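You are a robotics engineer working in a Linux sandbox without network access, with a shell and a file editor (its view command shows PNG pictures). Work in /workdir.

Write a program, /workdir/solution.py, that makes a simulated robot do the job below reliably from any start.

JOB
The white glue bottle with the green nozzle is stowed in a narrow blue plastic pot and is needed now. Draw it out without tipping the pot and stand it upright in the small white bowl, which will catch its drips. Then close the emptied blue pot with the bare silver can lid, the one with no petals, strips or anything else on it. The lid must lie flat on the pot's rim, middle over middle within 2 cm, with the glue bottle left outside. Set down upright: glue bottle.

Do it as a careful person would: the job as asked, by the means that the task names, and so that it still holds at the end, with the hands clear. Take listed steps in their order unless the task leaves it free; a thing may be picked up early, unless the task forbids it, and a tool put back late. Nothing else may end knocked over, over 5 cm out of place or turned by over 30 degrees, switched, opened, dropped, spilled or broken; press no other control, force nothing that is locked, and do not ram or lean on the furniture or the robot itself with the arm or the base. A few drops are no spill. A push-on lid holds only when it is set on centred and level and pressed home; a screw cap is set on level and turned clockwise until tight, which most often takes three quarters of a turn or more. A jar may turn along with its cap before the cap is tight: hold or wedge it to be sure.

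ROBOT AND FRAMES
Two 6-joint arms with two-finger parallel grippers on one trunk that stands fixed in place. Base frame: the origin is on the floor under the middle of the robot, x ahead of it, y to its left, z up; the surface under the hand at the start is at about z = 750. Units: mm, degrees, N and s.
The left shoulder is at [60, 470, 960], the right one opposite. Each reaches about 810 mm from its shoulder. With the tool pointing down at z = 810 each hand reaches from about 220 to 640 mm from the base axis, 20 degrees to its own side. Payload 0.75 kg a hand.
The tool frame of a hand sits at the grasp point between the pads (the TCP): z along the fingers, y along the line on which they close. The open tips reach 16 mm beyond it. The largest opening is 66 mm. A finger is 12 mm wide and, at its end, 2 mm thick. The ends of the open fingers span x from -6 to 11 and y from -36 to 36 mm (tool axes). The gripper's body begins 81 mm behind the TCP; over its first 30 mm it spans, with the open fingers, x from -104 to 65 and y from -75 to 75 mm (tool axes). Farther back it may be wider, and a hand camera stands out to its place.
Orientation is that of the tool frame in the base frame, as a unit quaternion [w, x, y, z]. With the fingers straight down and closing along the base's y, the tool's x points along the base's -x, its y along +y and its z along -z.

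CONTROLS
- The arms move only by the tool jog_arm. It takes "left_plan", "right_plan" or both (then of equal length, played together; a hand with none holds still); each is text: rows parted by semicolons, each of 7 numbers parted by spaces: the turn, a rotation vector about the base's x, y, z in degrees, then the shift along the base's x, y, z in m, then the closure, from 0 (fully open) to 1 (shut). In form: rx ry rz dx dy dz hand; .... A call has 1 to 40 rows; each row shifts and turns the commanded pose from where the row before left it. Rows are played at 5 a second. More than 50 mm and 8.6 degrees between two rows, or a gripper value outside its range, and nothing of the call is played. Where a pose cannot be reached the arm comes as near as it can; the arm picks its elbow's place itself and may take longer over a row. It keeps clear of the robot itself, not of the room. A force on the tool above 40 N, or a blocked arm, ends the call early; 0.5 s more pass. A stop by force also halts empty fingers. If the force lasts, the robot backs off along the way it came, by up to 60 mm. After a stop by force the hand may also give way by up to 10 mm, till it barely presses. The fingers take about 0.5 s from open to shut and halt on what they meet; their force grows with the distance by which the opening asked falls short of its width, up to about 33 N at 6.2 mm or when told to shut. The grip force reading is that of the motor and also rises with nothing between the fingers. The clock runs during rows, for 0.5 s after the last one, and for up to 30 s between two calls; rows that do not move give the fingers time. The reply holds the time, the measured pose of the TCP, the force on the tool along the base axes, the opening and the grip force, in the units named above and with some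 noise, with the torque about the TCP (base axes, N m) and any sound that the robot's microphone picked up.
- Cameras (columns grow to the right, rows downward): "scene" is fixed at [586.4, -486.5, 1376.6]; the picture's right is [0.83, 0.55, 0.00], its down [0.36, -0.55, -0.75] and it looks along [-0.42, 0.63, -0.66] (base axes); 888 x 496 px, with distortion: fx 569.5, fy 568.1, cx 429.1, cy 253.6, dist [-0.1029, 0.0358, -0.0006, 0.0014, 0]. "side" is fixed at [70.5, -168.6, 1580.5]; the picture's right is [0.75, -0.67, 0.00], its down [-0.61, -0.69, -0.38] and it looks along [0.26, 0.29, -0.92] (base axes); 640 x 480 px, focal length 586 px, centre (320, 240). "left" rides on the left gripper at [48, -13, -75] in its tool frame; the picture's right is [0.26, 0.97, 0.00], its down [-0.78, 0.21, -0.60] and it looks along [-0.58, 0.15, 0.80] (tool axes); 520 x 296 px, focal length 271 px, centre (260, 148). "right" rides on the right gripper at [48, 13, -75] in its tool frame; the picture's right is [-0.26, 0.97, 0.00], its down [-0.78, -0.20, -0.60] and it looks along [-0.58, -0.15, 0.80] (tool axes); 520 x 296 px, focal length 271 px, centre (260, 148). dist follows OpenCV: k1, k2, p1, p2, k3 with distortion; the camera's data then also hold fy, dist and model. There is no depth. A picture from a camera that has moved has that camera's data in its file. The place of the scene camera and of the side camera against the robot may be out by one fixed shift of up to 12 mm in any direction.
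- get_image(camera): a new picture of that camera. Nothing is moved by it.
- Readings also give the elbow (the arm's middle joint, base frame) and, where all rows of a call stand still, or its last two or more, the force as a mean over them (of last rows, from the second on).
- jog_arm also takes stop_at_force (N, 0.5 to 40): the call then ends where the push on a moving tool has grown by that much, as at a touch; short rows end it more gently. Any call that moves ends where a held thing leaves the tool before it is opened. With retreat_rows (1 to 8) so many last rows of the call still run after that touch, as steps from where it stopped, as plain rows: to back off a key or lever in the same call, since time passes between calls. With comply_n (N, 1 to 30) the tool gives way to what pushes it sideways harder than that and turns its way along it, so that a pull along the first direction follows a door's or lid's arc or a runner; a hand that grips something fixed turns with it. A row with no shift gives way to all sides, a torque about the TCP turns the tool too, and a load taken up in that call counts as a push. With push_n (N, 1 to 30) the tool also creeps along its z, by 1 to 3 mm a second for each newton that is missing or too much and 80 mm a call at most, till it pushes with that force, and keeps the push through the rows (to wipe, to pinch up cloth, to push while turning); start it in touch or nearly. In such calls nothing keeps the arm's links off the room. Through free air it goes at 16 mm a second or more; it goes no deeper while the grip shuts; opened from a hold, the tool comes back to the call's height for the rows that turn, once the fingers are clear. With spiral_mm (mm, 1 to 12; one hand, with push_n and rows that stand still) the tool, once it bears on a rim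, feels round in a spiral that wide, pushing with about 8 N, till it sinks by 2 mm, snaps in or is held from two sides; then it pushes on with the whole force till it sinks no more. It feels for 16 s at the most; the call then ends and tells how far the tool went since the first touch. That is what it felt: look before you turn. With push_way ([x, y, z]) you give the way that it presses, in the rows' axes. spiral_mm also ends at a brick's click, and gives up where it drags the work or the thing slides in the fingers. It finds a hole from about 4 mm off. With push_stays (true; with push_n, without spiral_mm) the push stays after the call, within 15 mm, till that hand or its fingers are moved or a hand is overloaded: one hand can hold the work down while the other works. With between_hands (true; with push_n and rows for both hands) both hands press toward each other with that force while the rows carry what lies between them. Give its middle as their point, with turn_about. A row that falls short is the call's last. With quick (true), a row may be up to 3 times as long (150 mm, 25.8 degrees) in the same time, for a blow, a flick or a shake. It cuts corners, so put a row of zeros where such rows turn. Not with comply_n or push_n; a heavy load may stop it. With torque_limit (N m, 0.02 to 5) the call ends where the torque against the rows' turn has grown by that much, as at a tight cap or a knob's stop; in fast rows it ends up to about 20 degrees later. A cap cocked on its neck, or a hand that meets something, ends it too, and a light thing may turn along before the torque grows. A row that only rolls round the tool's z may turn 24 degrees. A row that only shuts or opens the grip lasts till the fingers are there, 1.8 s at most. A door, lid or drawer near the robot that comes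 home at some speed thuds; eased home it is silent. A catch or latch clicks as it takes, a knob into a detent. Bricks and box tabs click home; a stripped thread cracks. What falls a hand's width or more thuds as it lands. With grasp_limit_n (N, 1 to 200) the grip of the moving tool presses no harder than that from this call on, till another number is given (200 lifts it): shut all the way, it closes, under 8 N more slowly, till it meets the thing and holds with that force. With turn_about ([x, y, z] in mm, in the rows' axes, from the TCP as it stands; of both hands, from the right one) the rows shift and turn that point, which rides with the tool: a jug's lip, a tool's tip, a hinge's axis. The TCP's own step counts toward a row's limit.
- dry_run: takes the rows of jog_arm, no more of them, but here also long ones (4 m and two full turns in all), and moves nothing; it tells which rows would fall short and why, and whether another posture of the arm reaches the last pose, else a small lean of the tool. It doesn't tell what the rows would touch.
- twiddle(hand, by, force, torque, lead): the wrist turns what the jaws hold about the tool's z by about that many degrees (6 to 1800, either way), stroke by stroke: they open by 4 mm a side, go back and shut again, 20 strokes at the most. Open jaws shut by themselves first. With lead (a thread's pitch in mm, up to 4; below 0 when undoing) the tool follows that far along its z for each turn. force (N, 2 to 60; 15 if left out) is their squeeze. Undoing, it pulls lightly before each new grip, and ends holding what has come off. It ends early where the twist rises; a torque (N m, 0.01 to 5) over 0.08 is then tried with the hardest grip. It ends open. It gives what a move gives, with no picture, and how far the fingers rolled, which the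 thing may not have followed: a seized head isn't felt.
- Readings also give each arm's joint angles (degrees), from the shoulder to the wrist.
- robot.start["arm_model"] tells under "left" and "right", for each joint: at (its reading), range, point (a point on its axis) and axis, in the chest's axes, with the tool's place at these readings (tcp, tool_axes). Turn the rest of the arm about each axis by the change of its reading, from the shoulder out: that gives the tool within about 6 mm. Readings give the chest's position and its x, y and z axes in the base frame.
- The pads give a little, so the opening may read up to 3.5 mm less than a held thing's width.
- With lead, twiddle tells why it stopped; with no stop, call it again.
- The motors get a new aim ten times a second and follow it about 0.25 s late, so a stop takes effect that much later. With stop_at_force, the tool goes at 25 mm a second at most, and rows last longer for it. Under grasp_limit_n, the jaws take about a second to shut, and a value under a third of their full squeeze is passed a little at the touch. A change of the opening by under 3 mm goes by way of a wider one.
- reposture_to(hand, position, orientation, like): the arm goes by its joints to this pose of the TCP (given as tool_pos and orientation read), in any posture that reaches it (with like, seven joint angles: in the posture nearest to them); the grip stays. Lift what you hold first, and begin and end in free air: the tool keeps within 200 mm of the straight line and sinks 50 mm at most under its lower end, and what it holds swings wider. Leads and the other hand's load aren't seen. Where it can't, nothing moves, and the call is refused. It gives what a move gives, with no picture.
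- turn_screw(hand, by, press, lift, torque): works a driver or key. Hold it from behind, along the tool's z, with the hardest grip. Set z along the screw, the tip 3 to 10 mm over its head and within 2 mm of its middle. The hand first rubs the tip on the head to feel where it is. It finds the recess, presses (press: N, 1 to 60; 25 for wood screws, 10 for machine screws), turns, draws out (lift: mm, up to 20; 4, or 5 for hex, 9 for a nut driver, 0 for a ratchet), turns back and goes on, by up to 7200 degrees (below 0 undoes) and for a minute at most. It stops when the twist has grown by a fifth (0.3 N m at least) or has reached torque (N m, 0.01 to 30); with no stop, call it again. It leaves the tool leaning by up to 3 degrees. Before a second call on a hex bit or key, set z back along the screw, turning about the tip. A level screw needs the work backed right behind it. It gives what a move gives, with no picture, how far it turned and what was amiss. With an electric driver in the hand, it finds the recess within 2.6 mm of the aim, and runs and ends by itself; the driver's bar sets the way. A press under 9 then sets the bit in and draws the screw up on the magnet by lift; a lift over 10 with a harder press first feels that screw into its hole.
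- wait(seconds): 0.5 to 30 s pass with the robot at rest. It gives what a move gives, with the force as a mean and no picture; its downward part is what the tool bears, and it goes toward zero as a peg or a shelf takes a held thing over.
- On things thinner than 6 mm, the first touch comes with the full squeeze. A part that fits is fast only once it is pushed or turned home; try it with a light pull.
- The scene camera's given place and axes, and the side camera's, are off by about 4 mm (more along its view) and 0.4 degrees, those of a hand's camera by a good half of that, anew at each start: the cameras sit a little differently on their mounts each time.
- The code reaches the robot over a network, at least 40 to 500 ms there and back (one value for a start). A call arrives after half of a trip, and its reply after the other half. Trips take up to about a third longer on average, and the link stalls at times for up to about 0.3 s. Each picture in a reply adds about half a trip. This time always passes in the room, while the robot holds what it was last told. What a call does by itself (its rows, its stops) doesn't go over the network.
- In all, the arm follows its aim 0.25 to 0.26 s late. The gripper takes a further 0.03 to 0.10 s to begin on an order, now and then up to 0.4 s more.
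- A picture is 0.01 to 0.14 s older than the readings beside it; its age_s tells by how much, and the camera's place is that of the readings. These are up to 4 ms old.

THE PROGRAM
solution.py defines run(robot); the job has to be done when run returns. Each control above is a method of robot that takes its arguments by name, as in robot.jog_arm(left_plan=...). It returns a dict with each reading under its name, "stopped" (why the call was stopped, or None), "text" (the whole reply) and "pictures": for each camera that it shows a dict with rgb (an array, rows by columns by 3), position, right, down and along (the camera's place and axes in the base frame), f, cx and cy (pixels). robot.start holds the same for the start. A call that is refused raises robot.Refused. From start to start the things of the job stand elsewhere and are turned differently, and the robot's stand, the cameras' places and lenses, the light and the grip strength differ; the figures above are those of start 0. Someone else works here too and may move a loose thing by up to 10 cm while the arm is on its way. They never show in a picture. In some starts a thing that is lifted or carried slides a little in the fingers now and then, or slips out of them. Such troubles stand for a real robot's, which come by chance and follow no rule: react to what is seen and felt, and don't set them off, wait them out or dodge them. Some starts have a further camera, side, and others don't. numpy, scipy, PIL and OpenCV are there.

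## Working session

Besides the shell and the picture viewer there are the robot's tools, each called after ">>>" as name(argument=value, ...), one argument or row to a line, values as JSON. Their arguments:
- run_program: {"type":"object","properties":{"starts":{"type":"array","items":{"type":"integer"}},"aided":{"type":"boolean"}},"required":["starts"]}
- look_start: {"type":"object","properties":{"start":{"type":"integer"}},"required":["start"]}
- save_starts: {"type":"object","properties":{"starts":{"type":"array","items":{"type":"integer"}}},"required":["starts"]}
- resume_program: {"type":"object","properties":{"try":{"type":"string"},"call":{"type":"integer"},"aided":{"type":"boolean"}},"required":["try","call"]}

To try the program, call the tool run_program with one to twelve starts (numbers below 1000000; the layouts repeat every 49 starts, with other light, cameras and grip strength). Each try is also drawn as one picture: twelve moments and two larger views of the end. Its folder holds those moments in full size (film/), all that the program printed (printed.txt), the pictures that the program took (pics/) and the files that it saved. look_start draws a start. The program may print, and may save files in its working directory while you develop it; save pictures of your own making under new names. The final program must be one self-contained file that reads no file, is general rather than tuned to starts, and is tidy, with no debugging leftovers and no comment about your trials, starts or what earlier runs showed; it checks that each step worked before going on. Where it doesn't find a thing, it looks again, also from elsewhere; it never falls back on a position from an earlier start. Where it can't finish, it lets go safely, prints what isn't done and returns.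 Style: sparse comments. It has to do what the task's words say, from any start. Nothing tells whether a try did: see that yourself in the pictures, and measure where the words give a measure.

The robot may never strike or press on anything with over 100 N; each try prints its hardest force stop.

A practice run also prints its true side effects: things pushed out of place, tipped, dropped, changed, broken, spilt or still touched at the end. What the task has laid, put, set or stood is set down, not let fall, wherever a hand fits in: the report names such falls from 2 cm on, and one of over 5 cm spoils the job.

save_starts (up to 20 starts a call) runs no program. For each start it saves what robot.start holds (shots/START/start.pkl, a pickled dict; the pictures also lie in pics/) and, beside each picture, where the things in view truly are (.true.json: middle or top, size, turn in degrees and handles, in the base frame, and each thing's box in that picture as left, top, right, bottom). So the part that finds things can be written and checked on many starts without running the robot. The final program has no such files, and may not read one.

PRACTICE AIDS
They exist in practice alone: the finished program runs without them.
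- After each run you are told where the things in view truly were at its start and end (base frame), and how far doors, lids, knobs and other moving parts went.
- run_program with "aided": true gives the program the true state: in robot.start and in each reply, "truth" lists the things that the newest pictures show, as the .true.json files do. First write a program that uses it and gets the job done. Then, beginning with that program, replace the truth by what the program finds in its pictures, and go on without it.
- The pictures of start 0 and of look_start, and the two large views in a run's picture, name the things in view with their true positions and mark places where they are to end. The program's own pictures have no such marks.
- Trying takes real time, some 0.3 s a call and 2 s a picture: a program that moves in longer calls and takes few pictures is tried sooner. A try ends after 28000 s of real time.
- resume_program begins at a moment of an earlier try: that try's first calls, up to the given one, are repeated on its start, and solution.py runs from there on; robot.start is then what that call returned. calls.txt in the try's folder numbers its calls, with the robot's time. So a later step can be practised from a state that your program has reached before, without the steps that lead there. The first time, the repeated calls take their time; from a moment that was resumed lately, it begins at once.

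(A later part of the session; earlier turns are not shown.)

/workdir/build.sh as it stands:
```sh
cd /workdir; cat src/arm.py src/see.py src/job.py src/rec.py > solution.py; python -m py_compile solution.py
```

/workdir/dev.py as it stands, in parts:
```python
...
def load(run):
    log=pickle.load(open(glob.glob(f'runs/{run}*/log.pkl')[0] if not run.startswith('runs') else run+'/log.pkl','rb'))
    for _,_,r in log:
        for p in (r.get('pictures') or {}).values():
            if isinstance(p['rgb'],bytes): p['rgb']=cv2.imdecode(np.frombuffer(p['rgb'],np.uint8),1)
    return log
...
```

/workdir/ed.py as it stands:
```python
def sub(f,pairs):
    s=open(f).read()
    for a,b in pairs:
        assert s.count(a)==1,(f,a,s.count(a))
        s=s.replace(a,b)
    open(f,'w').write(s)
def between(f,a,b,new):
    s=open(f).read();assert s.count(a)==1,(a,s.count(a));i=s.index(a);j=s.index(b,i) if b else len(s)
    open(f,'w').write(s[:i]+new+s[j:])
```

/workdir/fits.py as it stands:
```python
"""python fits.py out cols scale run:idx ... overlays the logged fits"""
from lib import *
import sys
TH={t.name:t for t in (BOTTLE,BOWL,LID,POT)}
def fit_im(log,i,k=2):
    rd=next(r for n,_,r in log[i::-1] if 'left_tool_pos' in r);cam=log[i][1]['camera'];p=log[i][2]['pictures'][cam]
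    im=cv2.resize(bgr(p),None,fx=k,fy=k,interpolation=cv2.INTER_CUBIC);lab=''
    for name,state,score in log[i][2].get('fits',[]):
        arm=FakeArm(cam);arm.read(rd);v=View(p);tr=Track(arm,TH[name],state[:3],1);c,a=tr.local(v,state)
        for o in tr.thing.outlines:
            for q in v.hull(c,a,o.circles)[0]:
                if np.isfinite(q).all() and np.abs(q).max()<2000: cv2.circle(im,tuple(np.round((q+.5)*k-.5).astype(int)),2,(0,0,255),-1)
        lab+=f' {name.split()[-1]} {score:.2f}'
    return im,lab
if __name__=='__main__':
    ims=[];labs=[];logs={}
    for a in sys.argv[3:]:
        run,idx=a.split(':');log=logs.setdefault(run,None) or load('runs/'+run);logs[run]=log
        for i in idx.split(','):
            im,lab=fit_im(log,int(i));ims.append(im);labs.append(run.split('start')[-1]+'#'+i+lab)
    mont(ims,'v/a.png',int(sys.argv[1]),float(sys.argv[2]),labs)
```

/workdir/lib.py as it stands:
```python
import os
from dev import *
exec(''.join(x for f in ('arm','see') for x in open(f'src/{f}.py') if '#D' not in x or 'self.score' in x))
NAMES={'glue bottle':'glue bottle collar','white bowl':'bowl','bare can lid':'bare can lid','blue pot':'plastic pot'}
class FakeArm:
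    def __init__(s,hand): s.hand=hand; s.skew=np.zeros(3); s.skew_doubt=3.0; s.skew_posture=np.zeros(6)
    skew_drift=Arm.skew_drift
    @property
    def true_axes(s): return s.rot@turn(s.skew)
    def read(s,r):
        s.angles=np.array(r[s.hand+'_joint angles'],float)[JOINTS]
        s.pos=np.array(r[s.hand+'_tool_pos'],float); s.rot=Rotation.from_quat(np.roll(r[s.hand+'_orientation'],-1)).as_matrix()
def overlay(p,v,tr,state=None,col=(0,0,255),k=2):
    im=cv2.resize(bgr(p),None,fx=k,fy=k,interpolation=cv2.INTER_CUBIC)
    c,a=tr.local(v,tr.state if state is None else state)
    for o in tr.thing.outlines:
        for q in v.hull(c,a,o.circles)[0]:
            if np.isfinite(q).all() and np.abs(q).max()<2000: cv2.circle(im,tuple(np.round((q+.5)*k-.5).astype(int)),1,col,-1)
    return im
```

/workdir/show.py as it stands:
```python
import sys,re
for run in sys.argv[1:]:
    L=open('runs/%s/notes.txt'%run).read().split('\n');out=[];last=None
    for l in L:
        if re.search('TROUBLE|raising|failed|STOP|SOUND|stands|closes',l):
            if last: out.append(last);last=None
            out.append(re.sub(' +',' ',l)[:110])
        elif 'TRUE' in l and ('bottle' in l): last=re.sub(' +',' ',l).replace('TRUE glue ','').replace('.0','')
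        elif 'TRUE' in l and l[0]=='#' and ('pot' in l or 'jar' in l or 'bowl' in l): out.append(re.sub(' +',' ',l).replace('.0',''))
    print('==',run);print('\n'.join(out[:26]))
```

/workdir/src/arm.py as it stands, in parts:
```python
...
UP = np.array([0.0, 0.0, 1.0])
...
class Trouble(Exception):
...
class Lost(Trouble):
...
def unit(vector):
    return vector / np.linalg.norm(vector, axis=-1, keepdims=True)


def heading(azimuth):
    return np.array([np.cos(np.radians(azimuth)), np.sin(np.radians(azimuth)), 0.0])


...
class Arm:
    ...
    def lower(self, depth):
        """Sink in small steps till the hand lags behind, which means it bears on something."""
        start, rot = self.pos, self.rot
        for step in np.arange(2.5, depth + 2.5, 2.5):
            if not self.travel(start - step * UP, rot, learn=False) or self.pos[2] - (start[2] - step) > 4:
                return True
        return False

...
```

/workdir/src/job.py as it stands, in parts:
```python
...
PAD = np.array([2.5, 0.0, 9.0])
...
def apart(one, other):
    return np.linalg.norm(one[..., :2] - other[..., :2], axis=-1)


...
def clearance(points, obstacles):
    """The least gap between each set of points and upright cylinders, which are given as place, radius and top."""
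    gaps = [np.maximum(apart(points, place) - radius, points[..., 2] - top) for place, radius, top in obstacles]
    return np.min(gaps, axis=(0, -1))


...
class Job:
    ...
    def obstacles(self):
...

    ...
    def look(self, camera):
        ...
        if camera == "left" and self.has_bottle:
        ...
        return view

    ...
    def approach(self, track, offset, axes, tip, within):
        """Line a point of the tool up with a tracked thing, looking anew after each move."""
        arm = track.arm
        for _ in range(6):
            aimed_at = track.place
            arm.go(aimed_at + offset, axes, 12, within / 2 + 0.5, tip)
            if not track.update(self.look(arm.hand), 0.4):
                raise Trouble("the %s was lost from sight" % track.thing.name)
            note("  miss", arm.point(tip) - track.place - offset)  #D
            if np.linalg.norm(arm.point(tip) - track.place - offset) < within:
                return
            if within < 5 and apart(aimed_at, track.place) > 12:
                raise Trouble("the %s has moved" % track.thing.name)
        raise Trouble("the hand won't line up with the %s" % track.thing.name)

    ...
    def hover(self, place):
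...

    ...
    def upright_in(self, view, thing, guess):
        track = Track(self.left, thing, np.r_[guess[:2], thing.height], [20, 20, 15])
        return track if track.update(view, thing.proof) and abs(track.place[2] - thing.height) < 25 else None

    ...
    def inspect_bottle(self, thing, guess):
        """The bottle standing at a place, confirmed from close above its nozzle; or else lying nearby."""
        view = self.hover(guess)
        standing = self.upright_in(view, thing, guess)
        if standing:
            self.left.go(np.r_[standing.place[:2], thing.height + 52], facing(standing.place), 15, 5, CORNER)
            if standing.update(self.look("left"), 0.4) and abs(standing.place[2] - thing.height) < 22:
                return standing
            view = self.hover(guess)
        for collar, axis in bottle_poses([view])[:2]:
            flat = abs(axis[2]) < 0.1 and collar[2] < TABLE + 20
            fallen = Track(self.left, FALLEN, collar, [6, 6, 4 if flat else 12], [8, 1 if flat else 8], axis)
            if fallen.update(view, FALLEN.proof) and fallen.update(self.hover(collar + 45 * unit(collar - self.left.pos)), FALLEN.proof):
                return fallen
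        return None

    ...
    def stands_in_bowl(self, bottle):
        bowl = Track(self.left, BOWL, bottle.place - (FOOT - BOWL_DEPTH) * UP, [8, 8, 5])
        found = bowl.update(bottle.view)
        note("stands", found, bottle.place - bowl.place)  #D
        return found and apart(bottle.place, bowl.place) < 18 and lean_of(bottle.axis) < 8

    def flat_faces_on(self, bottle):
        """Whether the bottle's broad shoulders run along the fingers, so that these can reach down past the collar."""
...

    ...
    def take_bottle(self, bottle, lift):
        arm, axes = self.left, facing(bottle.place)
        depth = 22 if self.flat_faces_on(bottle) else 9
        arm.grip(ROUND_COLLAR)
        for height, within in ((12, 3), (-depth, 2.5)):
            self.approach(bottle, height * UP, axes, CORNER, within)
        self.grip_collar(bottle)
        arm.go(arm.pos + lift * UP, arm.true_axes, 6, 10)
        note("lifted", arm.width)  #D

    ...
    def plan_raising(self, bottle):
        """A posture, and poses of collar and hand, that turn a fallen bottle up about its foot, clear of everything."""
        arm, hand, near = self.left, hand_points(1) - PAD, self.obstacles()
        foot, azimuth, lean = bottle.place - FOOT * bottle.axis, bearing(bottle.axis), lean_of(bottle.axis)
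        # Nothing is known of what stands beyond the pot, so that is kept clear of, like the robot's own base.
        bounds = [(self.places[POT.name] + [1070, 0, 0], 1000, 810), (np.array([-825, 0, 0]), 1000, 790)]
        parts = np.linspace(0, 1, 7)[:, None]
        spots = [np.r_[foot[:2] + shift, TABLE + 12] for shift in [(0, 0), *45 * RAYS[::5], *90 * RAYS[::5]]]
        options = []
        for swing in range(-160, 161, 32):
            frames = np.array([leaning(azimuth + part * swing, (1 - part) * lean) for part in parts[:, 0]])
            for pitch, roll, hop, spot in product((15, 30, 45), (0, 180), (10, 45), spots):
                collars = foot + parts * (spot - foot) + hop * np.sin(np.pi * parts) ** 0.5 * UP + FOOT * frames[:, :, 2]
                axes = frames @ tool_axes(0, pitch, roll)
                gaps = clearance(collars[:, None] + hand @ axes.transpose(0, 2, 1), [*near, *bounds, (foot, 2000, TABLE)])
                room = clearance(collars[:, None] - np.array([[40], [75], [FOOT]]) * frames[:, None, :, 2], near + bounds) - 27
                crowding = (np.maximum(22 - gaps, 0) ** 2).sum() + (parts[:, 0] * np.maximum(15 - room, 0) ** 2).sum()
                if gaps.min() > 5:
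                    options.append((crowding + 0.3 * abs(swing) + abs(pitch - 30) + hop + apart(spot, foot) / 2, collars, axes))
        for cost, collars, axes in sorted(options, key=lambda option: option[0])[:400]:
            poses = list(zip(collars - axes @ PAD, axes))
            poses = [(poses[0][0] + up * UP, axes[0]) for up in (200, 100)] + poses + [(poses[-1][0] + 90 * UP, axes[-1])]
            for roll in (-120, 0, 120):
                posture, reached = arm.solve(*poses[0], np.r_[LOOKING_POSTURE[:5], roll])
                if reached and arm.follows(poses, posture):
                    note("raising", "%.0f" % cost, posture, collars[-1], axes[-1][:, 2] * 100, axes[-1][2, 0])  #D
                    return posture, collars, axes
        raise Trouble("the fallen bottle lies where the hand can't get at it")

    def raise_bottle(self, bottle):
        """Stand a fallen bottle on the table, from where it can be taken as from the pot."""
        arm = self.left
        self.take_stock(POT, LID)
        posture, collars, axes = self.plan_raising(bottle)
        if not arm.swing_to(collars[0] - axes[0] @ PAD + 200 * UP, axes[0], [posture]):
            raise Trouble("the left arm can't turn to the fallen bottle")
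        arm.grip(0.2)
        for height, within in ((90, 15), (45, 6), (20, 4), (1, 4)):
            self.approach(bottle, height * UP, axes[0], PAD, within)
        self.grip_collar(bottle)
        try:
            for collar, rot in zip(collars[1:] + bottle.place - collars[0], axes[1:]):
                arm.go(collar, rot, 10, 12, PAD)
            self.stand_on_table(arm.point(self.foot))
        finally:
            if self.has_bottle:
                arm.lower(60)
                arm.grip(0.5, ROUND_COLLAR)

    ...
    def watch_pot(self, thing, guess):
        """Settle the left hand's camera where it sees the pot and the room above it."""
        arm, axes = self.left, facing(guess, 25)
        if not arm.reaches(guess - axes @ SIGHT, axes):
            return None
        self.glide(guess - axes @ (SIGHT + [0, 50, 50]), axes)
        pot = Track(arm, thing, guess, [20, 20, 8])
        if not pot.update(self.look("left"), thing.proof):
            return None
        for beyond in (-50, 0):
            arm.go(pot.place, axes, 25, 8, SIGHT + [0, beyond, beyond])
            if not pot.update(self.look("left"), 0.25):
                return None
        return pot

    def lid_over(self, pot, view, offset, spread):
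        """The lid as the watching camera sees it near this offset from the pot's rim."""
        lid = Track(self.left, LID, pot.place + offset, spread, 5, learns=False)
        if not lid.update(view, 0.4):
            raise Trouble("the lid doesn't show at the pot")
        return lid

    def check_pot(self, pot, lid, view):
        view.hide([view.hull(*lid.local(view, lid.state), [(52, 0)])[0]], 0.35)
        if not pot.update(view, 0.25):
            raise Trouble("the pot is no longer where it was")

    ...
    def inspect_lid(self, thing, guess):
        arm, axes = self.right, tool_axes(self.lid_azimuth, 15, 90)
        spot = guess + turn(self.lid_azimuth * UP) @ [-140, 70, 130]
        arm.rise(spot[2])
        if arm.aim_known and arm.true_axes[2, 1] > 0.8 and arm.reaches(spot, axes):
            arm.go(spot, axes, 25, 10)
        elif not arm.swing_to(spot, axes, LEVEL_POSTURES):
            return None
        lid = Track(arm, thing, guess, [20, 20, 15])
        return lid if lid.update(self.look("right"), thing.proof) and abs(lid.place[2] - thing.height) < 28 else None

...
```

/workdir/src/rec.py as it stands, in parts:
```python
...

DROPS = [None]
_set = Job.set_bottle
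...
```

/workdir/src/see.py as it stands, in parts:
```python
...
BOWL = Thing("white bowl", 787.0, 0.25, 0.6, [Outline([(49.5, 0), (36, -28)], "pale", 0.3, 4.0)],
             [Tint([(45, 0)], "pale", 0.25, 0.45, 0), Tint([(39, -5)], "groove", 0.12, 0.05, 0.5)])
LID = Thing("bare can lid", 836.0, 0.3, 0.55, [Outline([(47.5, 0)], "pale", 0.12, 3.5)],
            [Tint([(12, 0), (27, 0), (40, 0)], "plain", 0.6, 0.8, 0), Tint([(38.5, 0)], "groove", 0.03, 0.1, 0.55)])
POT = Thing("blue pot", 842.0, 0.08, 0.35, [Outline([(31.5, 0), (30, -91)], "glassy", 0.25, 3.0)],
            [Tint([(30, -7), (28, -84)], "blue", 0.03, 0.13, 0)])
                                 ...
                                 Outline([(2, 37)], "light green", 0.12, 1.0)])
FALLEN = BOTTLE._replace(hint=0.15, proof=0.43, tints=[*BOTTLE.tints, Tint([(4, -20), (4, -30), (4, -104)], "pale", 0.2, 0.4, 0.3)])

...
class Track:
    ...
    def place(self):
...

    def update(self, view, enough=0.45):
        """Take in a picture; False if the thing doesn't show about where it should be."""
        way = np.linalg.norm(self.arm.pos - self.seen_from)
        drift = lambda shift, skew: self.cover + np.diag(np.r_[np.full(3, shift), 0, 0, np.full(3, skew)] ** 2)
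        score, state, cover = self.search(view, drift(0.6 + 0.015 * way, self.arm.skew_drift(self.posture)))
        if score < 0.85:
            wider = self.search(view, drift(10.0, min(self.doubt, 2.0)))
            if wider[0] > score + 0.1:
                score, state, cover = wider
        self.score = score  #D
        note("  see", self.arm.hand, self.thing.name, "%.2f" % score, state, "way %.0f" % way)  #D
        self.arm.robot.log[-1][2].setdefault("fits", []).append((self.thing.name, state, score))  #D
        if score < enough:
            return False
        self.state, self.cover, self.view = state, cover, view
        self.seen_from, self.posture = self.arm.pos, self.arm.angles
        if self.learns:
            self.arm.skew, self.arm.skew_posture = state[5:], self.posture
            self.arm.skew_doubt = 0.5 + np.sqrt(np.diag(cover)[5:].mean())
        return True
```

>>> run_program(
  starts=[29,31,32,33],
  aided=true,
)

```text
start 29: the program ran to its end; ended at 233 s after 105 calls; force stops 0; side effects: paper pot tipped; paper pot was pushed out of place; picture: runs/023_start29/film.png
truly, at the start (base frame, mm): glue bottle middle [520.0, 90.0, 812.0], turned -90.0 degrees; bead bowl top [388.0, 24.0, 757.0], turned 49.0 degrees; bare can lid middle [430.0, -110.0, 836.0], turned -90.0 degrees; plastic pot middle [520.0, 90.0, 796.0], turned -90.0 degrees; bead jar middle [430.0, -110.0, 792.0], turned -90.0 degrees; glue nozzle middle [520.0, 90.0, 883.0], turned to 180.0 degrees (shut 0.0, open 180.0); glue bottle collar middle [520.0, 90.0, 865.0], turned -90.0 degrees; bowl middle [388.0, 24.0, 769.0], turned 49.0 degrees; paper sheet middle [620.0, -220.0, 751.0]; paper rose middle [651.0, 170.0, 802.0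], turned -90.0 degrees; paper sheet middle [633.0, -49.0, 750.0]; hot glue stick middle [581.0, 438.0, 884.0], slid to 0.0 (shut 0.0, open 44.0); paper scrap middle [674.0, 200.0, 790.0]; can lid with two petals middle [709.0, -119.0, 791.0], turned -90.0 degrees; paper scrap middle [692.0, 175.0, 790.0]; tassel stand middle [722.0, 167.0, 838.0], turned -90.0 degrees
truly, at the end (base frame, mm): glue bottle middle [388.0, 22.0, 815.0], turned -95.0 degrees; bead bowl top [384.0, 23.0, 757.0], turned 48.0 degrees; bare can lid middle [430.0, -110.0, 836.0], turned -90.0 degrees; plastic pot middle [541.0, -15.0, 781.0], turned -103.0 degrees; bead jar middle [430.0, -110.0, 792.0], turned -90.0 degrees; glue nozzle middle [388.0, 22.0, 886.0], turned to 180.0 degrees (shut 0.0, open 180.0); glue bottle collar middle [388.0, 22.0, 868.0], turned -95.0 degrees; paper rose middle [651.0, 170.0, 802.0], turned -90.0 degrees; tassel stand middle [722.0, 167.0, 838.0], turned -90.0 degrees; paper scrap middle [674.0, 200.0, 790.0]; paper scrap middle [692.0, 175.0, 790.0]; paper rose middle [716.0, 46.0, 801.0], turned -90.0 degrees; hot glue stick middle [581.0, 438.0, 884.0], slid to 0.0 (shut 0.0, open 44.0); bowl middle [384.0, 23.0, 769.0], turned 48.0 degrees; paper scrap middle [768.0, 206.0, 790.0]; wiping cloth middle [699.0, 253.0, 751.0]
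truly, parts that move: glue nozzle turns from 0 (shut) to 180 (open) degrees: 180 at the start, 180 to 180 on the way, 180 at the end; hot glue stick slides from 0 (shut) to 44 (open) mm: 0 at the start, 0 to 0 on the way, 0 at the end; glue gun trigger slides from 0 (shut) to 10 (open) mm: -0 at the start, -0 to -0 on the way, -0 at the end
Not done: closing the pot with the lid (the blue pot can't be found).

start 31: the program ran to its end; ended at 279 s after 141 calls; force stops 0; side effects: none; picture: runs/023_start31/film.png
truly, at the start (base frame, mm): glue bottle middle [470.0, 40.0, 812.0], turned -90.0 degrees; bead bowl top [269.0, 169.0, 757.0], turned 67.0 degrees; bare can lid middle [380.0, -160.0, 836.0], turned -90.0 degrees; plastic pot middle [470.0, 40.0, 796.0], turned -90.0 degrees; glue nozzle middle [470.0, 40.0, 883.0], turned to 180.0 degrees (shut 0.0, open 180.0); glue bottle collar middle [470.0, 40.0, 865.0], turned -90.0 degrees; bowl middle [269.0, 169.0, 769.0], turned 67.0 degrees; hot glue stick middle [531.0, 388.0, 884.0], slid to 0.0 (shut 0.0, open 44.0); glue gun switch middle [570.0, 395.0, 907.0], slid to 0.0 (shut 0.0, open 12.0); bead jar middle [380.0, -160.0, 792.0], turned -90.0 degrees; paper rose middle [601.0, 120.0, 802.0], turned -90.0 degrees; paper scrap middle [624.0, 150.0, 790.0]; glue gun middle [621.0, 404.0, 838.0], turned 10.0 degrees; paper scrap middle [642.0, 125.0, 790.0]; glue gun trigger middle [616.0, 403.0, 849.0], slid to -0.0 (shut 0.0, open 10.0); tassel stand middle [672.0, 117.0, 838.0], turned -90.0 degrees
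truly, at the end (base frame, mm): glue bottle middle [272.0, 169.0, 815.0], turned -95.0 degrees; bead bowl top [269.0, 168.0, 757.0], turned 67.0 degrees; bare can lid middle [470.0, 33.0, 843.0], turned -66.0 degrees; plastic pot middle [471.0, 40.0, 796.0], turned -90.0 degrees; glue nozzle middle [272.0, 169.0, 886.0], turned to 180.0 degrees (shut 0.0, open 180.0); glue bottle collar middle [272.0, 169.0, 868.0], turned -95.0 degrees; bowl middle [269.0, 168.0, 769.0], turned 67.0 degrees; bead jar middle [380.0, -160.0, 792.0], turned -90.0 degrees; paper sheet middle [583.0, -99.0, 750.0]; paper rose middle [666.0, -4.0, 801.0], turned -90.0 degrees; paper rose middle [601.0, 120.0, 802.0], turned -90.0 degrees; pencil middle [697.0, -40.0, 793.0], turned 68.0 degrees; can lid with two petals middle [660.0, -169.0, 791.0], turned -90.0 degrees; tassel stand middle [672.0, 117.0, 838.0], turned -90.0 degrees; paper scrap middle [642.0, 125.0, 790.0]; paper scrap middle [722.0, -73.0, 790.0]
truly, parts that move: glue nozzle turns from 0 (shut) to 180 (open) degrees: 180 at the start, 180 to 180 on the way, 180 at the end; hot glue stick slides from 0 (shut) to 44 (open) mm: 0 at the start, 0 to 0 on the way, 0 at the end; glue gun switch slides from 0 (shut) to 12 (open) mm: 0 at the start, 0 to 0 on the way, 0 at the end; glue gun trigger slides from 0 (shut) to 10 (open) mm: -0 at the start, -0 to -0 on the way, -0 at the end

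start 32: the program ran to its end; ended at 594 s after 173 calls; force stops 0; side effects: glue bottle tipped; glue bottle was dropped, not set down; picture: runs/023_start32/film.png
truly, at the start (base frame, mm): glue bottle middle [470.0, 40.0, 812.0], turned -90.0 degrees; bead bowl top [315.0, 40.0, 757.0], turned -162.0 degrees; bare can lid middle [380.0, -160.0, 836.0], turned -90.0 degrees; plastic pot middle [470.0, 40.0, 796.0], turned -90.0 degrees; glue nozzle middle [470.0, 40.0, 883.0], turned to 180.0 degrees (shut 0.0, open 180.0); glue bottle collar middle [470.0, 40.0, 865.0], turned -90.0 degrees; bowl middle [315.0, 40.0, 769.0], turned -162.0 degrees; bead jar middle [380.0, -160.0, 792.0], turned -90.0 degrees; hot glue stick middle [531.0, 388.0, 884.0], slid to 0.0 (shut 0.0, open 44.0); paper rose middle [601.0, 120.0, 802.0], turned -90.0 degrees; glue gun switch middle [570.0, 395.0, 907.0], slid to 0.0 (shut 0.0, open 12.0); paper scrap middle [624.0, 150.0, 790.0]; paper scrap middle [642.0, 125.0, 790.0]; tassel stand middle [672.0, 117.0, 838.0], turned -90.0 degrees; glue gun middle [621.0, 404.0, 838.0], turned 10.0 degrees; wiping cloth middle [649.0, 203.0, 751.0]
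truly, at the end (base frame, mm): glue bottle middle [438.0, -20.0, 764.0], turned -152.0 degrees; bead bowl top [315.0, 40.0, 757.0], turned -162.0 degrees; bare can lid middle [380.0, -160.0, 836.0], turned -90.0 degrees; plastic pot middle [476.0, 42.0, 796.0], turned -92.0 degrees; bowl middle [315.0, 40.0, 769.0], turned -162.0 degrees; glue bottle collar middle [463.0, -67.0, 764.0], turned -152.0 degrees; paper rose middle [601.0, 120.0, 802.0], turned -90.0 degrees; glue nozzle middle [471.0, -83.0, 764.0], turned to 180.0 degrees (shut 0.0, open 180.0); bead jar middle [380.0, -160.0, 792.0], turned -90.0 degrees; paper scrap middle [624.0, 150.0, 790.0]; tassel stand middle [672.0, 117.0, 838.0], turned -90.0 degrees; paper scrap middle [642.0, 125.0, 790.0]; paper rose middle [666.0, -4.0, 801.0], turned -90.0 degrees; paper sheet middle [583.0, -99.0, 750.0]; hot glue stick middle [531.0, 388.0, 884.0], slid to 0.0 (shut 0.0, open 44.0); glue gun switch middle [570.0, 395.0, 907.0], slid to 0.0 (shut 0.0, open 12.0)
truly, parts that move: glue nozzle turns from 0 (shut) to 180 (open) degrees: 180 at the start, 180 to 180 on the way, 180 at the end; hot glue stick slides from 0 (shut) to 44 (open) mm: 0 at the start, 0 to 0 on the way, 0 at the end; glue gun switch slides from 0 (shut) to 12 (open) mm: 0 at the start, 0 to 0 on the way, 0 at the end
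Not done: standing the glue bottle in the bowl and closing the pot with the lid (the fallen bottle lies where the hand can't get at it).

start 33: the program ran to its end; ended at 701 s after 346 calls; force stops 0; side effects: glue bottle tipped; bead bowl was pushed out of place; glue bottle was dropped, not set down; picture: runs/023_start33/film.png
truly, at the start (base frame, mm): glue bottle middle [520.0, 90.0, 812.0], turned -90.0 degrees; bead bowl top [287.0, 80.0, 757.0], turned 75.0 degrees; bare can lid middle [430.0, -110.0, 836.0], turned -90.0 degrees; plastic pot middle [520.0, 90.0, 796.0], turned -90.0 degrees; bead jar middle [430.0, -110.0, 792.0], turned -90.0 degrees; glue nozzle middle [520.0, 90.0, 883.0], turned to 180.0 degrees (shut 0.0, open 180.0); glue bottle collar middle [520.0, 90.0, 865.0], turned -90.0 degrees; bowl middle [287.0, 80.0, 769.0], turned 75.0 degrees; paper sheet middle [620.0, -220.0, 751.0]; paper rose middle [651.0, 170.0, 802.0], turned -90.0 degrees; paper sheet middle [633.0, -49.0, 750.0]; hot glue stick middle [581.0, 438.0, 884.0], slid to 0.0 (shut 0.0, open 44.0); paper scrap middle [674.0, 200.0, 790.0]; glue gun switch middle [621.0, 445.0, 907.0], slid to 0.0 (shut 0.0, open 12.0); can lid with two petals middle [709.0, -119.0, 791.0], turned -90.0 degrees; paper scrap middle [692.0, 175.0, 790.0]
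truly, at the end (base frame, mm): glue bottle middle [368.0, 57.0, 764.0], turned -60.0 degrees; bead bowl top [228.0, 100.0, 757.0], turned 58.0 degrees; bare can lid middle [430.0, -110.0, 836.0], turned -90.0 degrees; plastic pot middle [520.0, 90.0, 796.0], turned -90.0 degrees; glue nozzle middle [306.0, 22.0, 764.0], turned to 180.0 degrees (shut 0.0, open 180.0); glue bottle collar middle [322.0, 31.0, 764.0], turned -60.0 degrees; bowl middle [228.0, 100.0, 769.0], turned 58.0 degrees; bead jar middle [430.0, -110.0, 792.0], turned -90.0 degrees; paper sheet middle [633.0, -49.0, 750.0]; paper rose middle [651.0, 170.0, 802.0], turned -90.0 degrees
truly, parts that move: glue nozzle turns from 0 (shut) to 180 (open) degrees: 180 at the start, 180 to 180 on the way, 180 at the end; hot glue stick slides from 0 (shut) to 44 (open) mm: 0 at the start, 0 to 0 on the way, 0 at the end; glue gun switch slides from 0 (shut) to 12 (open) mm: 0 at the start, 0 to 0 on the way, 0 at the end
Not done: standing the glue bottle in the bowl and closing the pot with the lid (the glue bottle was lost from sight).
```

```bash
cd /workdir && python show.py 023_start29 023_start31 023_start32 023_start33; sed -n '/forced/,$p' runs/023_start33/notes.txt | grep -v pose | cut -c1-110 | sed -n 5,34p
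```

```text
== 023_start29
#27 bottle [477, 71, 808] tilt 0 yaw -78
#27 SOUND 27 ['heard: thud']
#29 TROUBLE forced drop 0.32
#45 TRUE plastic pot [522, 82, 797] tilt 3 yaw -110
#46 TRUE plastic pot [521, 81, 798] tilt 5 yaw -110
#47 TRUE plastic pot [522, 81, 926] tilt 5 yaw -110
#48 TRUE plastic pot [432, 25, 924] tilt 5 yaw -119
#49 TRUE plastic pot [431, 27, 862] tilt 5 yaw -119
#51 TRUE plastic pot [433, 25, 826] tilt 4 yaw -119
#51 TRUE bowl [394, 24, 775] tilt 19 yaw 50
#53 TRUE bowl [394, 24, 774] tilt 17 yaw 50
#54 TRUE plastic pot [438, 24, 826] tilt 2 yaw -119
#54 TRUE bowl [393, 25, 775] tilt 20 yaw 50
#56 TRUE plastic pot [438, 24, 823] tilt 2 yaw -120
#56 TRUE bowl [393, 26, 777] tilt 27 yaw 51
#57 TRUE plastic pot [438, 24, 819] tilt 2 yaw -119
#57 TRUE bowl [396, 26, 778] tilt 32 yaw 53
#59 TRUE bowl [396, 25, 778] tilt 34 yaw 54
#60 TRUE plastic pot [440, 22, 818] tilt 3 yaw -119
#62 TRUE plastic pot [436, 25, 837] tilt 12 yaw -101
#62 TRUE bowl [384, 23, 769] tilt 2 yaw 48
#63 TRUE bowl [384, 23, 769] tilt 0 yaw 48
#64 TRUE plastic pot [541, -15, 781] tilt 90 yaw -103
#63 bottle [389, 22, 815] tilt 0 yaw -95
#69 stands True [ 1.2 -1.6 69.6]
#78 guess blue pot [554. -20. 842.] failed
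== 023_start31
#28 bottle [338, 125, 808] tilt 2 yaw -91
#28 SOUND 28 ['heard: thud']
#29 bottle [336, 125, 808] tilt 0 yaw -91
#30 TROUBLE forced drop 0.65
#38 guess glue bottle [458. 40. 865.] failed
#73 bottle [272, 169, 815] tilt 0 yaw -95
#79 stands True [ 1.6 -0.4 69.8]
#135 closes [-0.2 -6.4 1. ] [-0.2 -6.9 0.1] [ 0.1 -0.1 57. ]
#139 stands True [ 1.1 -0.2 71. ]
== 023_start32
#27 bottle [406, -28, 779] tilt 87 yaw -150
#27 SOUND 27 ['heard: thud']
#28 TRUE plastic pot [476, 42, 796] tilt 0 yaw -92
#28 bottle [438, -20, 764] tilt 90 yaw -152
#29 TROUBLE forced drop 0.61
#43 TROUBLE the fallen bottle lies where the hand can't get at it
#56 TROUBLE the fallen bottle lies where the hand can't get at it
#69 TROUBLE the fallen bottle lies where the hand can't get at it
#82 TROUBLE the fallen bottle lies where the hand can't get at it
#95 TROUBLE the fallen bottle lies where the hand can't get at it
#108 TROUBLE the fallen bottle lies where the hand can't get at it
#121 TROUBLE the fallen bottle lies where the hand can't get at it
#134 TROUBLE the fallen bottle lies where the hand can't get at it
#147 TROUBLE the fallen bottle lies where the hand can't get at it
#160 TROUBLE the fallen bottle lies where the hand can't get at it
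#173 TROUBLE the fallen bottle lies where the hand can't get at it
== 023_start33
 bottle [520, 90, 812] tilt 0 yaw -90
#19 TROUBLE the glue bottle was lost from sight
#36 TROUBLE the glue bottle was lost from sight
#52 TROUBLE the glue bottle was lost from sight
#77 TRUE bowl [221, 100, 772] tilt 8 yaw 56
#77 bottle [376, 55, 764] tilt 90 yaw -56
#77 SOUND 77 ['heard: thud']
#78 TRUE bowl [228, 100, 769] tilt 0 yaw 58
#79 TROUBLE forced drop 0.76
#87 guess glue bottle [514. 104. 865.] failed
#99 raising 20 [ 70.8 42.5 46.1 -29.3 99.3 -76.6] [417.4 80.2 873. ] [-33.3 -80. -50. ] -0.8660254037844388
#114 STOP 114 stopped in row 7 (left hand): the held thing left the tool; the commanded pose is now the measur
#114 TROUBLE the left hand was stopped on its way
#129 raising 20 [ 70.9 43.6 44. -29.3 100.6 -76.4] [415.9 78.8 873. ] [-32.3 -80.4 -50. ] -0.8660254037844388
#143 bottle [368, 57, 764] tilt 90 yaw -60
#143 STOP 143 stopped in row 7 (left hand): the held thing left the tool; the commanded pose is now the measur
#147 TROUBLE the left hand was stopped on its way
#156 guess glue bottle [330.4 20.9 764. ] failed
#168 raising 20 [ 71.6 38.4 52.9 -29.2 96. 103.1] [407.5 79.5 873. ] [-37. -78.3 -50. ] 0.8660254037844388
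#172 TROUBLE the glue bottle was lost from sight
#181 guess glue bottle [319.6 25.9 764. ] failed
#187 guess glue bottle [319.5 25.7 764. ] failed
#189 guess glue bottle [322.6 17.9 792.3] failed
#191 guess glue bottle [310.2 43.6 764. ] failed
#197 guess glue bottle [319.6 25.3 764. ] failed
#205 raising 20 [ 71.5 37.9 53.7 -29.3 95.2 102.4] [409.8 78.9 873. ] [-38.2 -77.7 -50. ] 0.8660254037844388
#87   see left glue bottle 0.00 [516.4 103.8 859.7  -0.   -0.    0.5  -0.2   1.4] way 0
#87 guess glue bottle [514. 104. 865.] failed
#93   see left glue bottle 0.22 [325.3  11.9 845.6   0.   -0.    0.4   0.2   1.4] way 0
#93   see left glue bottle 0.45 [327.5  16.1 766.8   0.6   0.1  -0.5   0.4   0.7] way 0
#95   see left glue bottle 0.48 [327.   15.9 769.2   0.6   0.2  -0.6   0.5   0.7] way 6
#99 survey blue pot [514. 100. 842.] 0.49
#99 survey bare can lid [ 430. -112.  836.] 1.49
#99 raising 20 [ 70.8  42.5  46.1 -29.3  99.3 -76.6] [417.4  80.2 873. ] [-33.3 -80.  -50. ] -0.86602540378443
#103   see left glue bottle 0.64 [325.7  19.4 774.8   0.9   0.2  -1.5  -0.8  -0.9] way 123
#103   miss [ -0.4  -2.3 -10.3]
#105   see left glue bottle 0.69 [326.5  22.1 775.7   1.3   0.6  -0.9  -0.3  -0.3] way 38
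#105   miss [-2.  -2.2 -3.6]
#109   see left glue bottle 0.64 [326.3  24.4 775.8   0.8   0.9   0.2  -0.1  -0.2] way 23
#109   miss [ 0.3 -2.8 -1.6]
#111   see left glue bottle 0.73 [326.4  25.9 774.    0.9   0.9   0.7   0.4   0.2] way 19
#111   miss [ 0.2 -1.   0.6]
#111 grip [98.6 -0.8 65.4]
#114 TROUBLE the left hand was stopped on its way
#118   see left white bowl 0.81 [225.2  88.9 792.1   0.   -0.    0.1   1.2  -0.2] way 0
#120   see left white bowl 0.83 [223.2  89.4 792.6   0.   -0.   -0.8   1.3  -0.3] way 12
#120   miss [1.8 0.6 0.3]
#123   see left glue bottle 0.22 [320.9   9.6 844.8   0.   -0.   -1.    1.   -0.4] way 0
#123   see left glue bottle 0.45 [327.   13.9 766.9  -0.8   0.1  -0.5   0.7   0. ] way 0
#125   see left glue bottle 0.44 [326.2  13.4 769.5  -0.1   0.2  -0.8   0.8   0.3] way 11
#129 survey blue pot [514. 100. 842.] 0.57
#129 survey bare can lid [ 426. -112.  836.] 1.48
#129 raising 20 [ 70.9  43.6  44.  -29.3 100.6 -76.4] [415.9  78.8 873. ] [-32.3 -80.4 -50. ] -0.8660254037844
#133   see left glue bottle 0.69 [325.6  17.7 774.9   0.1   0.3  -1.5  -1.4  -1.4] way 120
#133   miss [ 0.1 -4.3 -7.3]
#135   see left glue bottle 0.66 [327.4  19.9 776.    0.7   0.8  -1.5  -0.9  -0.8] way 39
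```

```bash
cd /workdir && sed -n 10,24p runs/023_start33/notes.txt | cut -c1-110; grep -B1 "lost from" runs/023_start33/notes.txt | head -8 | cut -c1-100; python fits.py 3 0.6 023_start33:11,13,19,36,52,70 2>&1 | tail -3
```

```text
#7   see left white bowl 0.81 [284.5  74.4 795.2   0.    0.   -0.2  -0.4  -0.1] way 0
#9   see left white bowl 0.83 [288.7  76.3 795.2   0.   -0.    0.5  -0.9   0.5] way 23
#9   miss [-4.3 -0.8 -2.9]
#12   see left glue bottle 0.60 [519.1  86.7 862.1   0.   -0.   -0.7  -1.   -0.4] way 0
#14   see left glue bottle 0.64 [521.7  91.5 864.6   0.   -0.    0.7  -2.2  -0.1] way 55
#14 flat [45. 57. 95. 57.]
#17   see left glue bottle 0.66 [523.2  91.1 867.1   0.1  -0.    0.4  -1.    0.5] way 39
#17   miss [-2.9  0.5 -2.9]
#19   see left glue bottle 0.38 [523.1  91.1 867.6   0.1  -0.1   0.2  -1.    0.5] way 3
#19 TROUBLE the glue bottle was lost from sight
#23   see left white bowl 0.80 [286.4  77.  795.3  -0.    0.    0.2  -1.2   0.3] way 0
#25   see left white bowl 0.83 [288.3  78.9 795.2   0.   -0.    0.5  -1.6   0.5] way 21
#25   miss [-2.  -2.4  1.1]
#28   see left glue bottle 0.64 [518.8  89.1 862.5   0.   -0.   -0.5  -1.9  -0.3] way 0
#30   see left glue bottle 0.67 [522.3  90.8 864.3   0.   -0.    0.8  -1.7   0.2] way 58
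#19   see left glue bottle 0.38 [523.1  91.1 867.6   0.1  -0.1   0.2  -1.    0.5] way 3
#19 TROUBLE the glue bottle was lost from sight
--
#36   see left glue bottle 0.34 [522.7  90.8 868.2   0.1  -0.1   0.4  -0.3   0.1] way 6
#36 TROUBLE the glue bottle was lost from sight
--
#52   see left glue bottle 0.38 [522.8  91.  868.2   0.1  -0.    0.9  -0.6  -1. ] way 4
#52 TROUBLE the glue bottle was lost from sight
    rd=next(r for n,_,r in log[i::-1] if 'left_tool_pos' in r);cam=log[i][1]['camera'];p=log[i][2]['pictures'][cam]
                                                                   ~~~~~~~~~^^^^^^^^^^
KeyError: 'camera'
```

```bash
cd /workdir && python fits.py 2 0.8 023_start33:17,19,36,52
```

```text
(no output)
```

View /workdir/v/a.png

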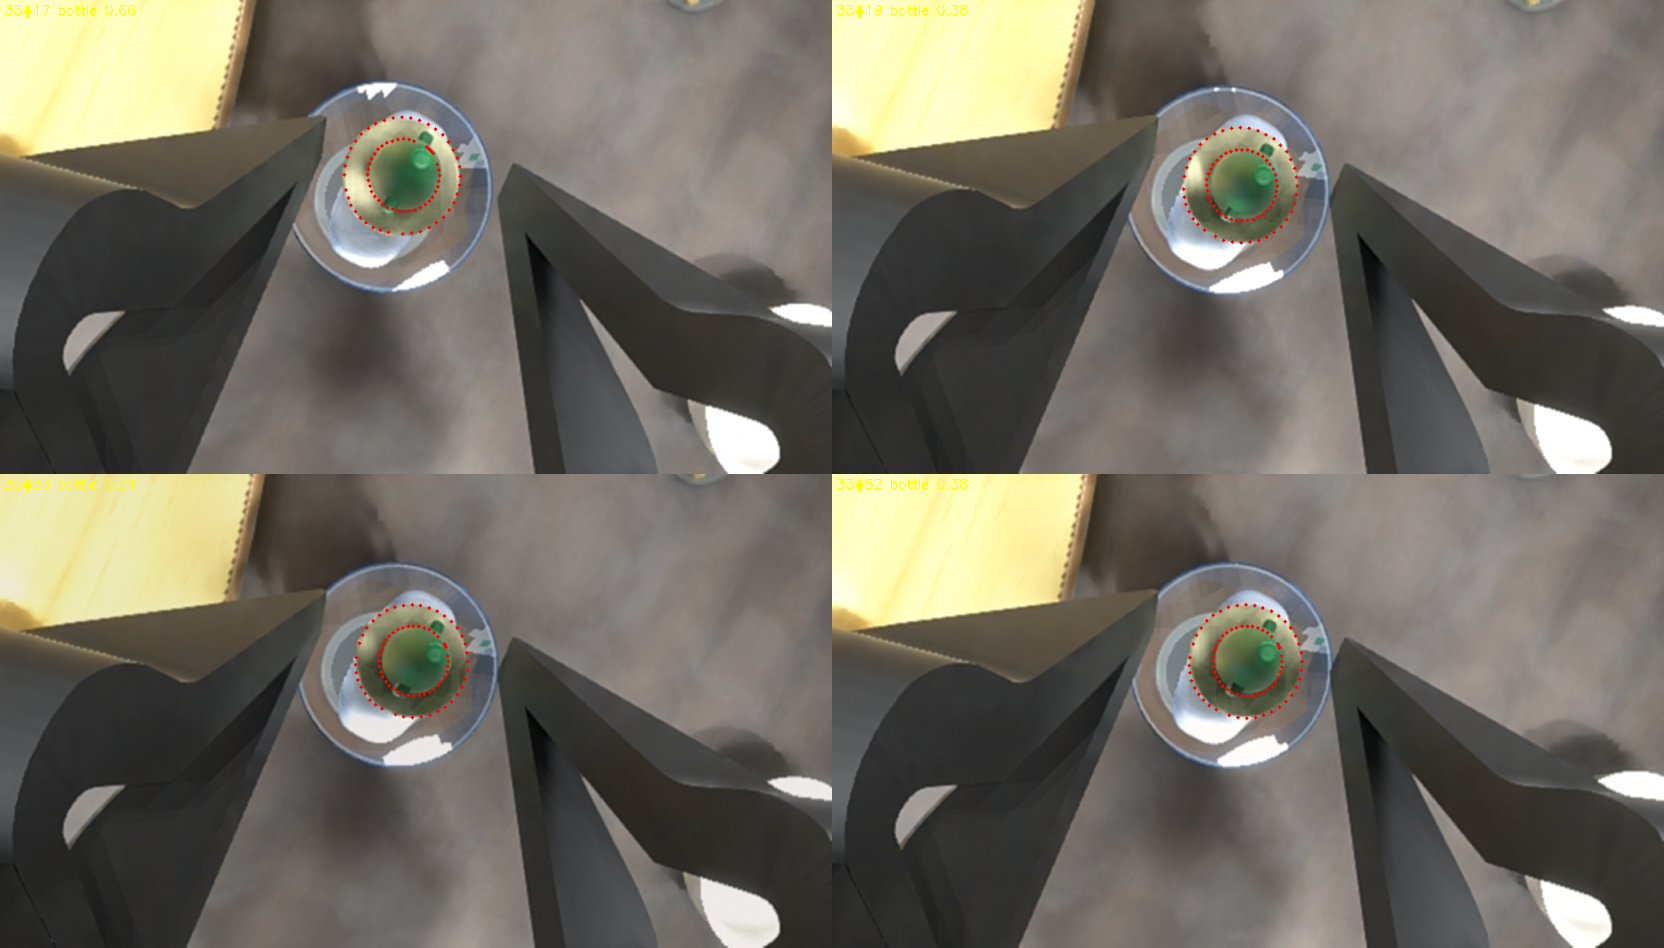

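```bash
cd /workdir && python - <<'E'
from ed import *
sub('src/see.py',[('''    def update(self, view, enough=0.45):
        """Take in a picture; False if the thing doesn't show about where it should be."""''',
'''    def update(self, view, known=True):
        """Take in a picture; False if the thing doesn't show about where it should be. A known one needs less proof."""'''),
("if score < enough:","if score < self.thing.proof * (0.7 if known else 1):")])
sub('src/job.py',[("track.update(self.look(arm.hand), 0.4)","track.update(self.look(arm.hand))"),
("track.update(view, thing.proof) and","track.update(view, known=False) and"),
('standing.update(self.look("left"), 0.4)','standing.update(self.look("left"), known=False)'),
("if fallen.update(view, FALLEN.proof) and fallen.update(self.hover(collar + 45 * unit(collar - self.left.pos)), FALLEN.proof):",
 "if fallen.update(view) and fallen.update(self.hover(collar + 45 * unit(collar - self.left.pos)), known=False):"),
('pot.update(self.look("left"), thing.proof)','pot.update(self.look("left"), known=False)'),
('pot.update(self.look("left"), 0.25)','pot.update(self.look("left"))'),
("lid.update(view, 0.4)","lid.update(view)"),("pot.update(view, 0.25)","pot.update(view)"),
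('lid.update(self.look("right"), thing.proof)','lid.update(self.look("right"), known=False)'),
("found = bowl.update(bottle.view)","found = bowl.update(bottle.view)"),
("        depth = 22 if self.flat_faces_on(bottle) else 9\n","        beside_pot = 25 < apart(bottle.place, self.places[POT.name]) < 110\n        depth = 22 if self.flat_faces_on(bottle) and not beside_pot else 9\n"),
("""((90, 15), (45, 6), (20, 4), (1, 4)):
            self.approach(bottle, height * UP, axes[0], PAD, within)
""","""((90, 15), (45, 6), (20, 4), (6, 4)):
            self.approach(bottle, height * UP, axes[0], PAD, within)
        arm.lower(12)
"""),
("product((15, 30, 45), (0, 180)","product((-10, 5, 20, 35), (0, 180)"),
("abs(pitch - 30)","abs(pitch - 20)"),
('raise Trouble("the fallen bottle lies where','raise Lost("the fallen bottle lies where'),
])
sub('src/see.py',[("hint=0.15, proof=0.43","hint=0.15, proof=0.4")])
sub('src/rec.py',[("DROPS = [None]","DROPS = []")])
E
sh build.sh; cat > t_raise.py <<'E'
import pickle,time,sys
exec(''.join(x for f in ('arm','see','job') for x in open(f'src/{f}.py') if '#D' not in x))
np.set_printoptions(precision=0,suppress=True,linewidth=200)
class R: start=pickle.load(open('runs/023_start32/log.pkl','rb'))[0][2]
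class B: pass
job=Job(R);rng=np.random.default_rng(1);ok=n=0;out=[]
while n<24:
    pot=np.array([rng.choice([470,520]),rng.choice([-10,40,90]),842.]);bowl=np.array([rng.uniform(230,380),rng.uniform(-60,240),787])
    if apart(pot,bowl)<130 or apart(bowl,pot+[-90,-200,0])<120: continue
    job.places={POT.name:pot,BOWL.name:bowl,LID.name:pot+[-90,-200,-6]}
    b=B();az=rng.uniform(0,360);b.axis=heading(az);mid=pot+rng.uniform(.2,.8)*(bowl-pot)+rng.uniform(40,130)*b.axis;b.place=np.r_[mid[:2],764]+53*b.axis
    if clearance((b.place-np.outer([-30,0,40,80,100],b.axis))[None],job.obstacles())[0]<22 or b.place[0]>pot[0]+50: continue
    n+=1;t=time.time()
    try: p,c,a=job.plan_raising(b);ok+=1;r='ok'
    except Trouble: r='NO'
    out.append('%s(%d,%d)az%d %.0fs'%(r,*b.place[:2],az,time.time()-t))
print(ok,n,*out)
E
timeout 550 python t_raise.py
```

```text
15 24 NO(478,-46)az297 2s ok(437,201)az73 3s ok(501,111)az346 4s ok(299,39)az185 3s ok(278,-29)az213 3s ok(464,250)az53 3s ok(516,271)az68 3s ok(464,237)az98 3s ok(438,213)az77 3s NO(513,-2)az322 29s ok(462,235)az59 3s NO(384,-102)az261 36s ok(331,136)az113 4s ok(344,56)az175 4s NO(511,-57)az304 3s NO(517,-153)az302 30s NO(508,157)az45 2s NO(466,-98)az278 29s ok(281,-41)az205 3s ok(308,9)az234 3s NO(457,-17)az346 14s NO(486,-57)az314 3s ok(228,75)az232 3s ok(347,177)az99 3s
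```

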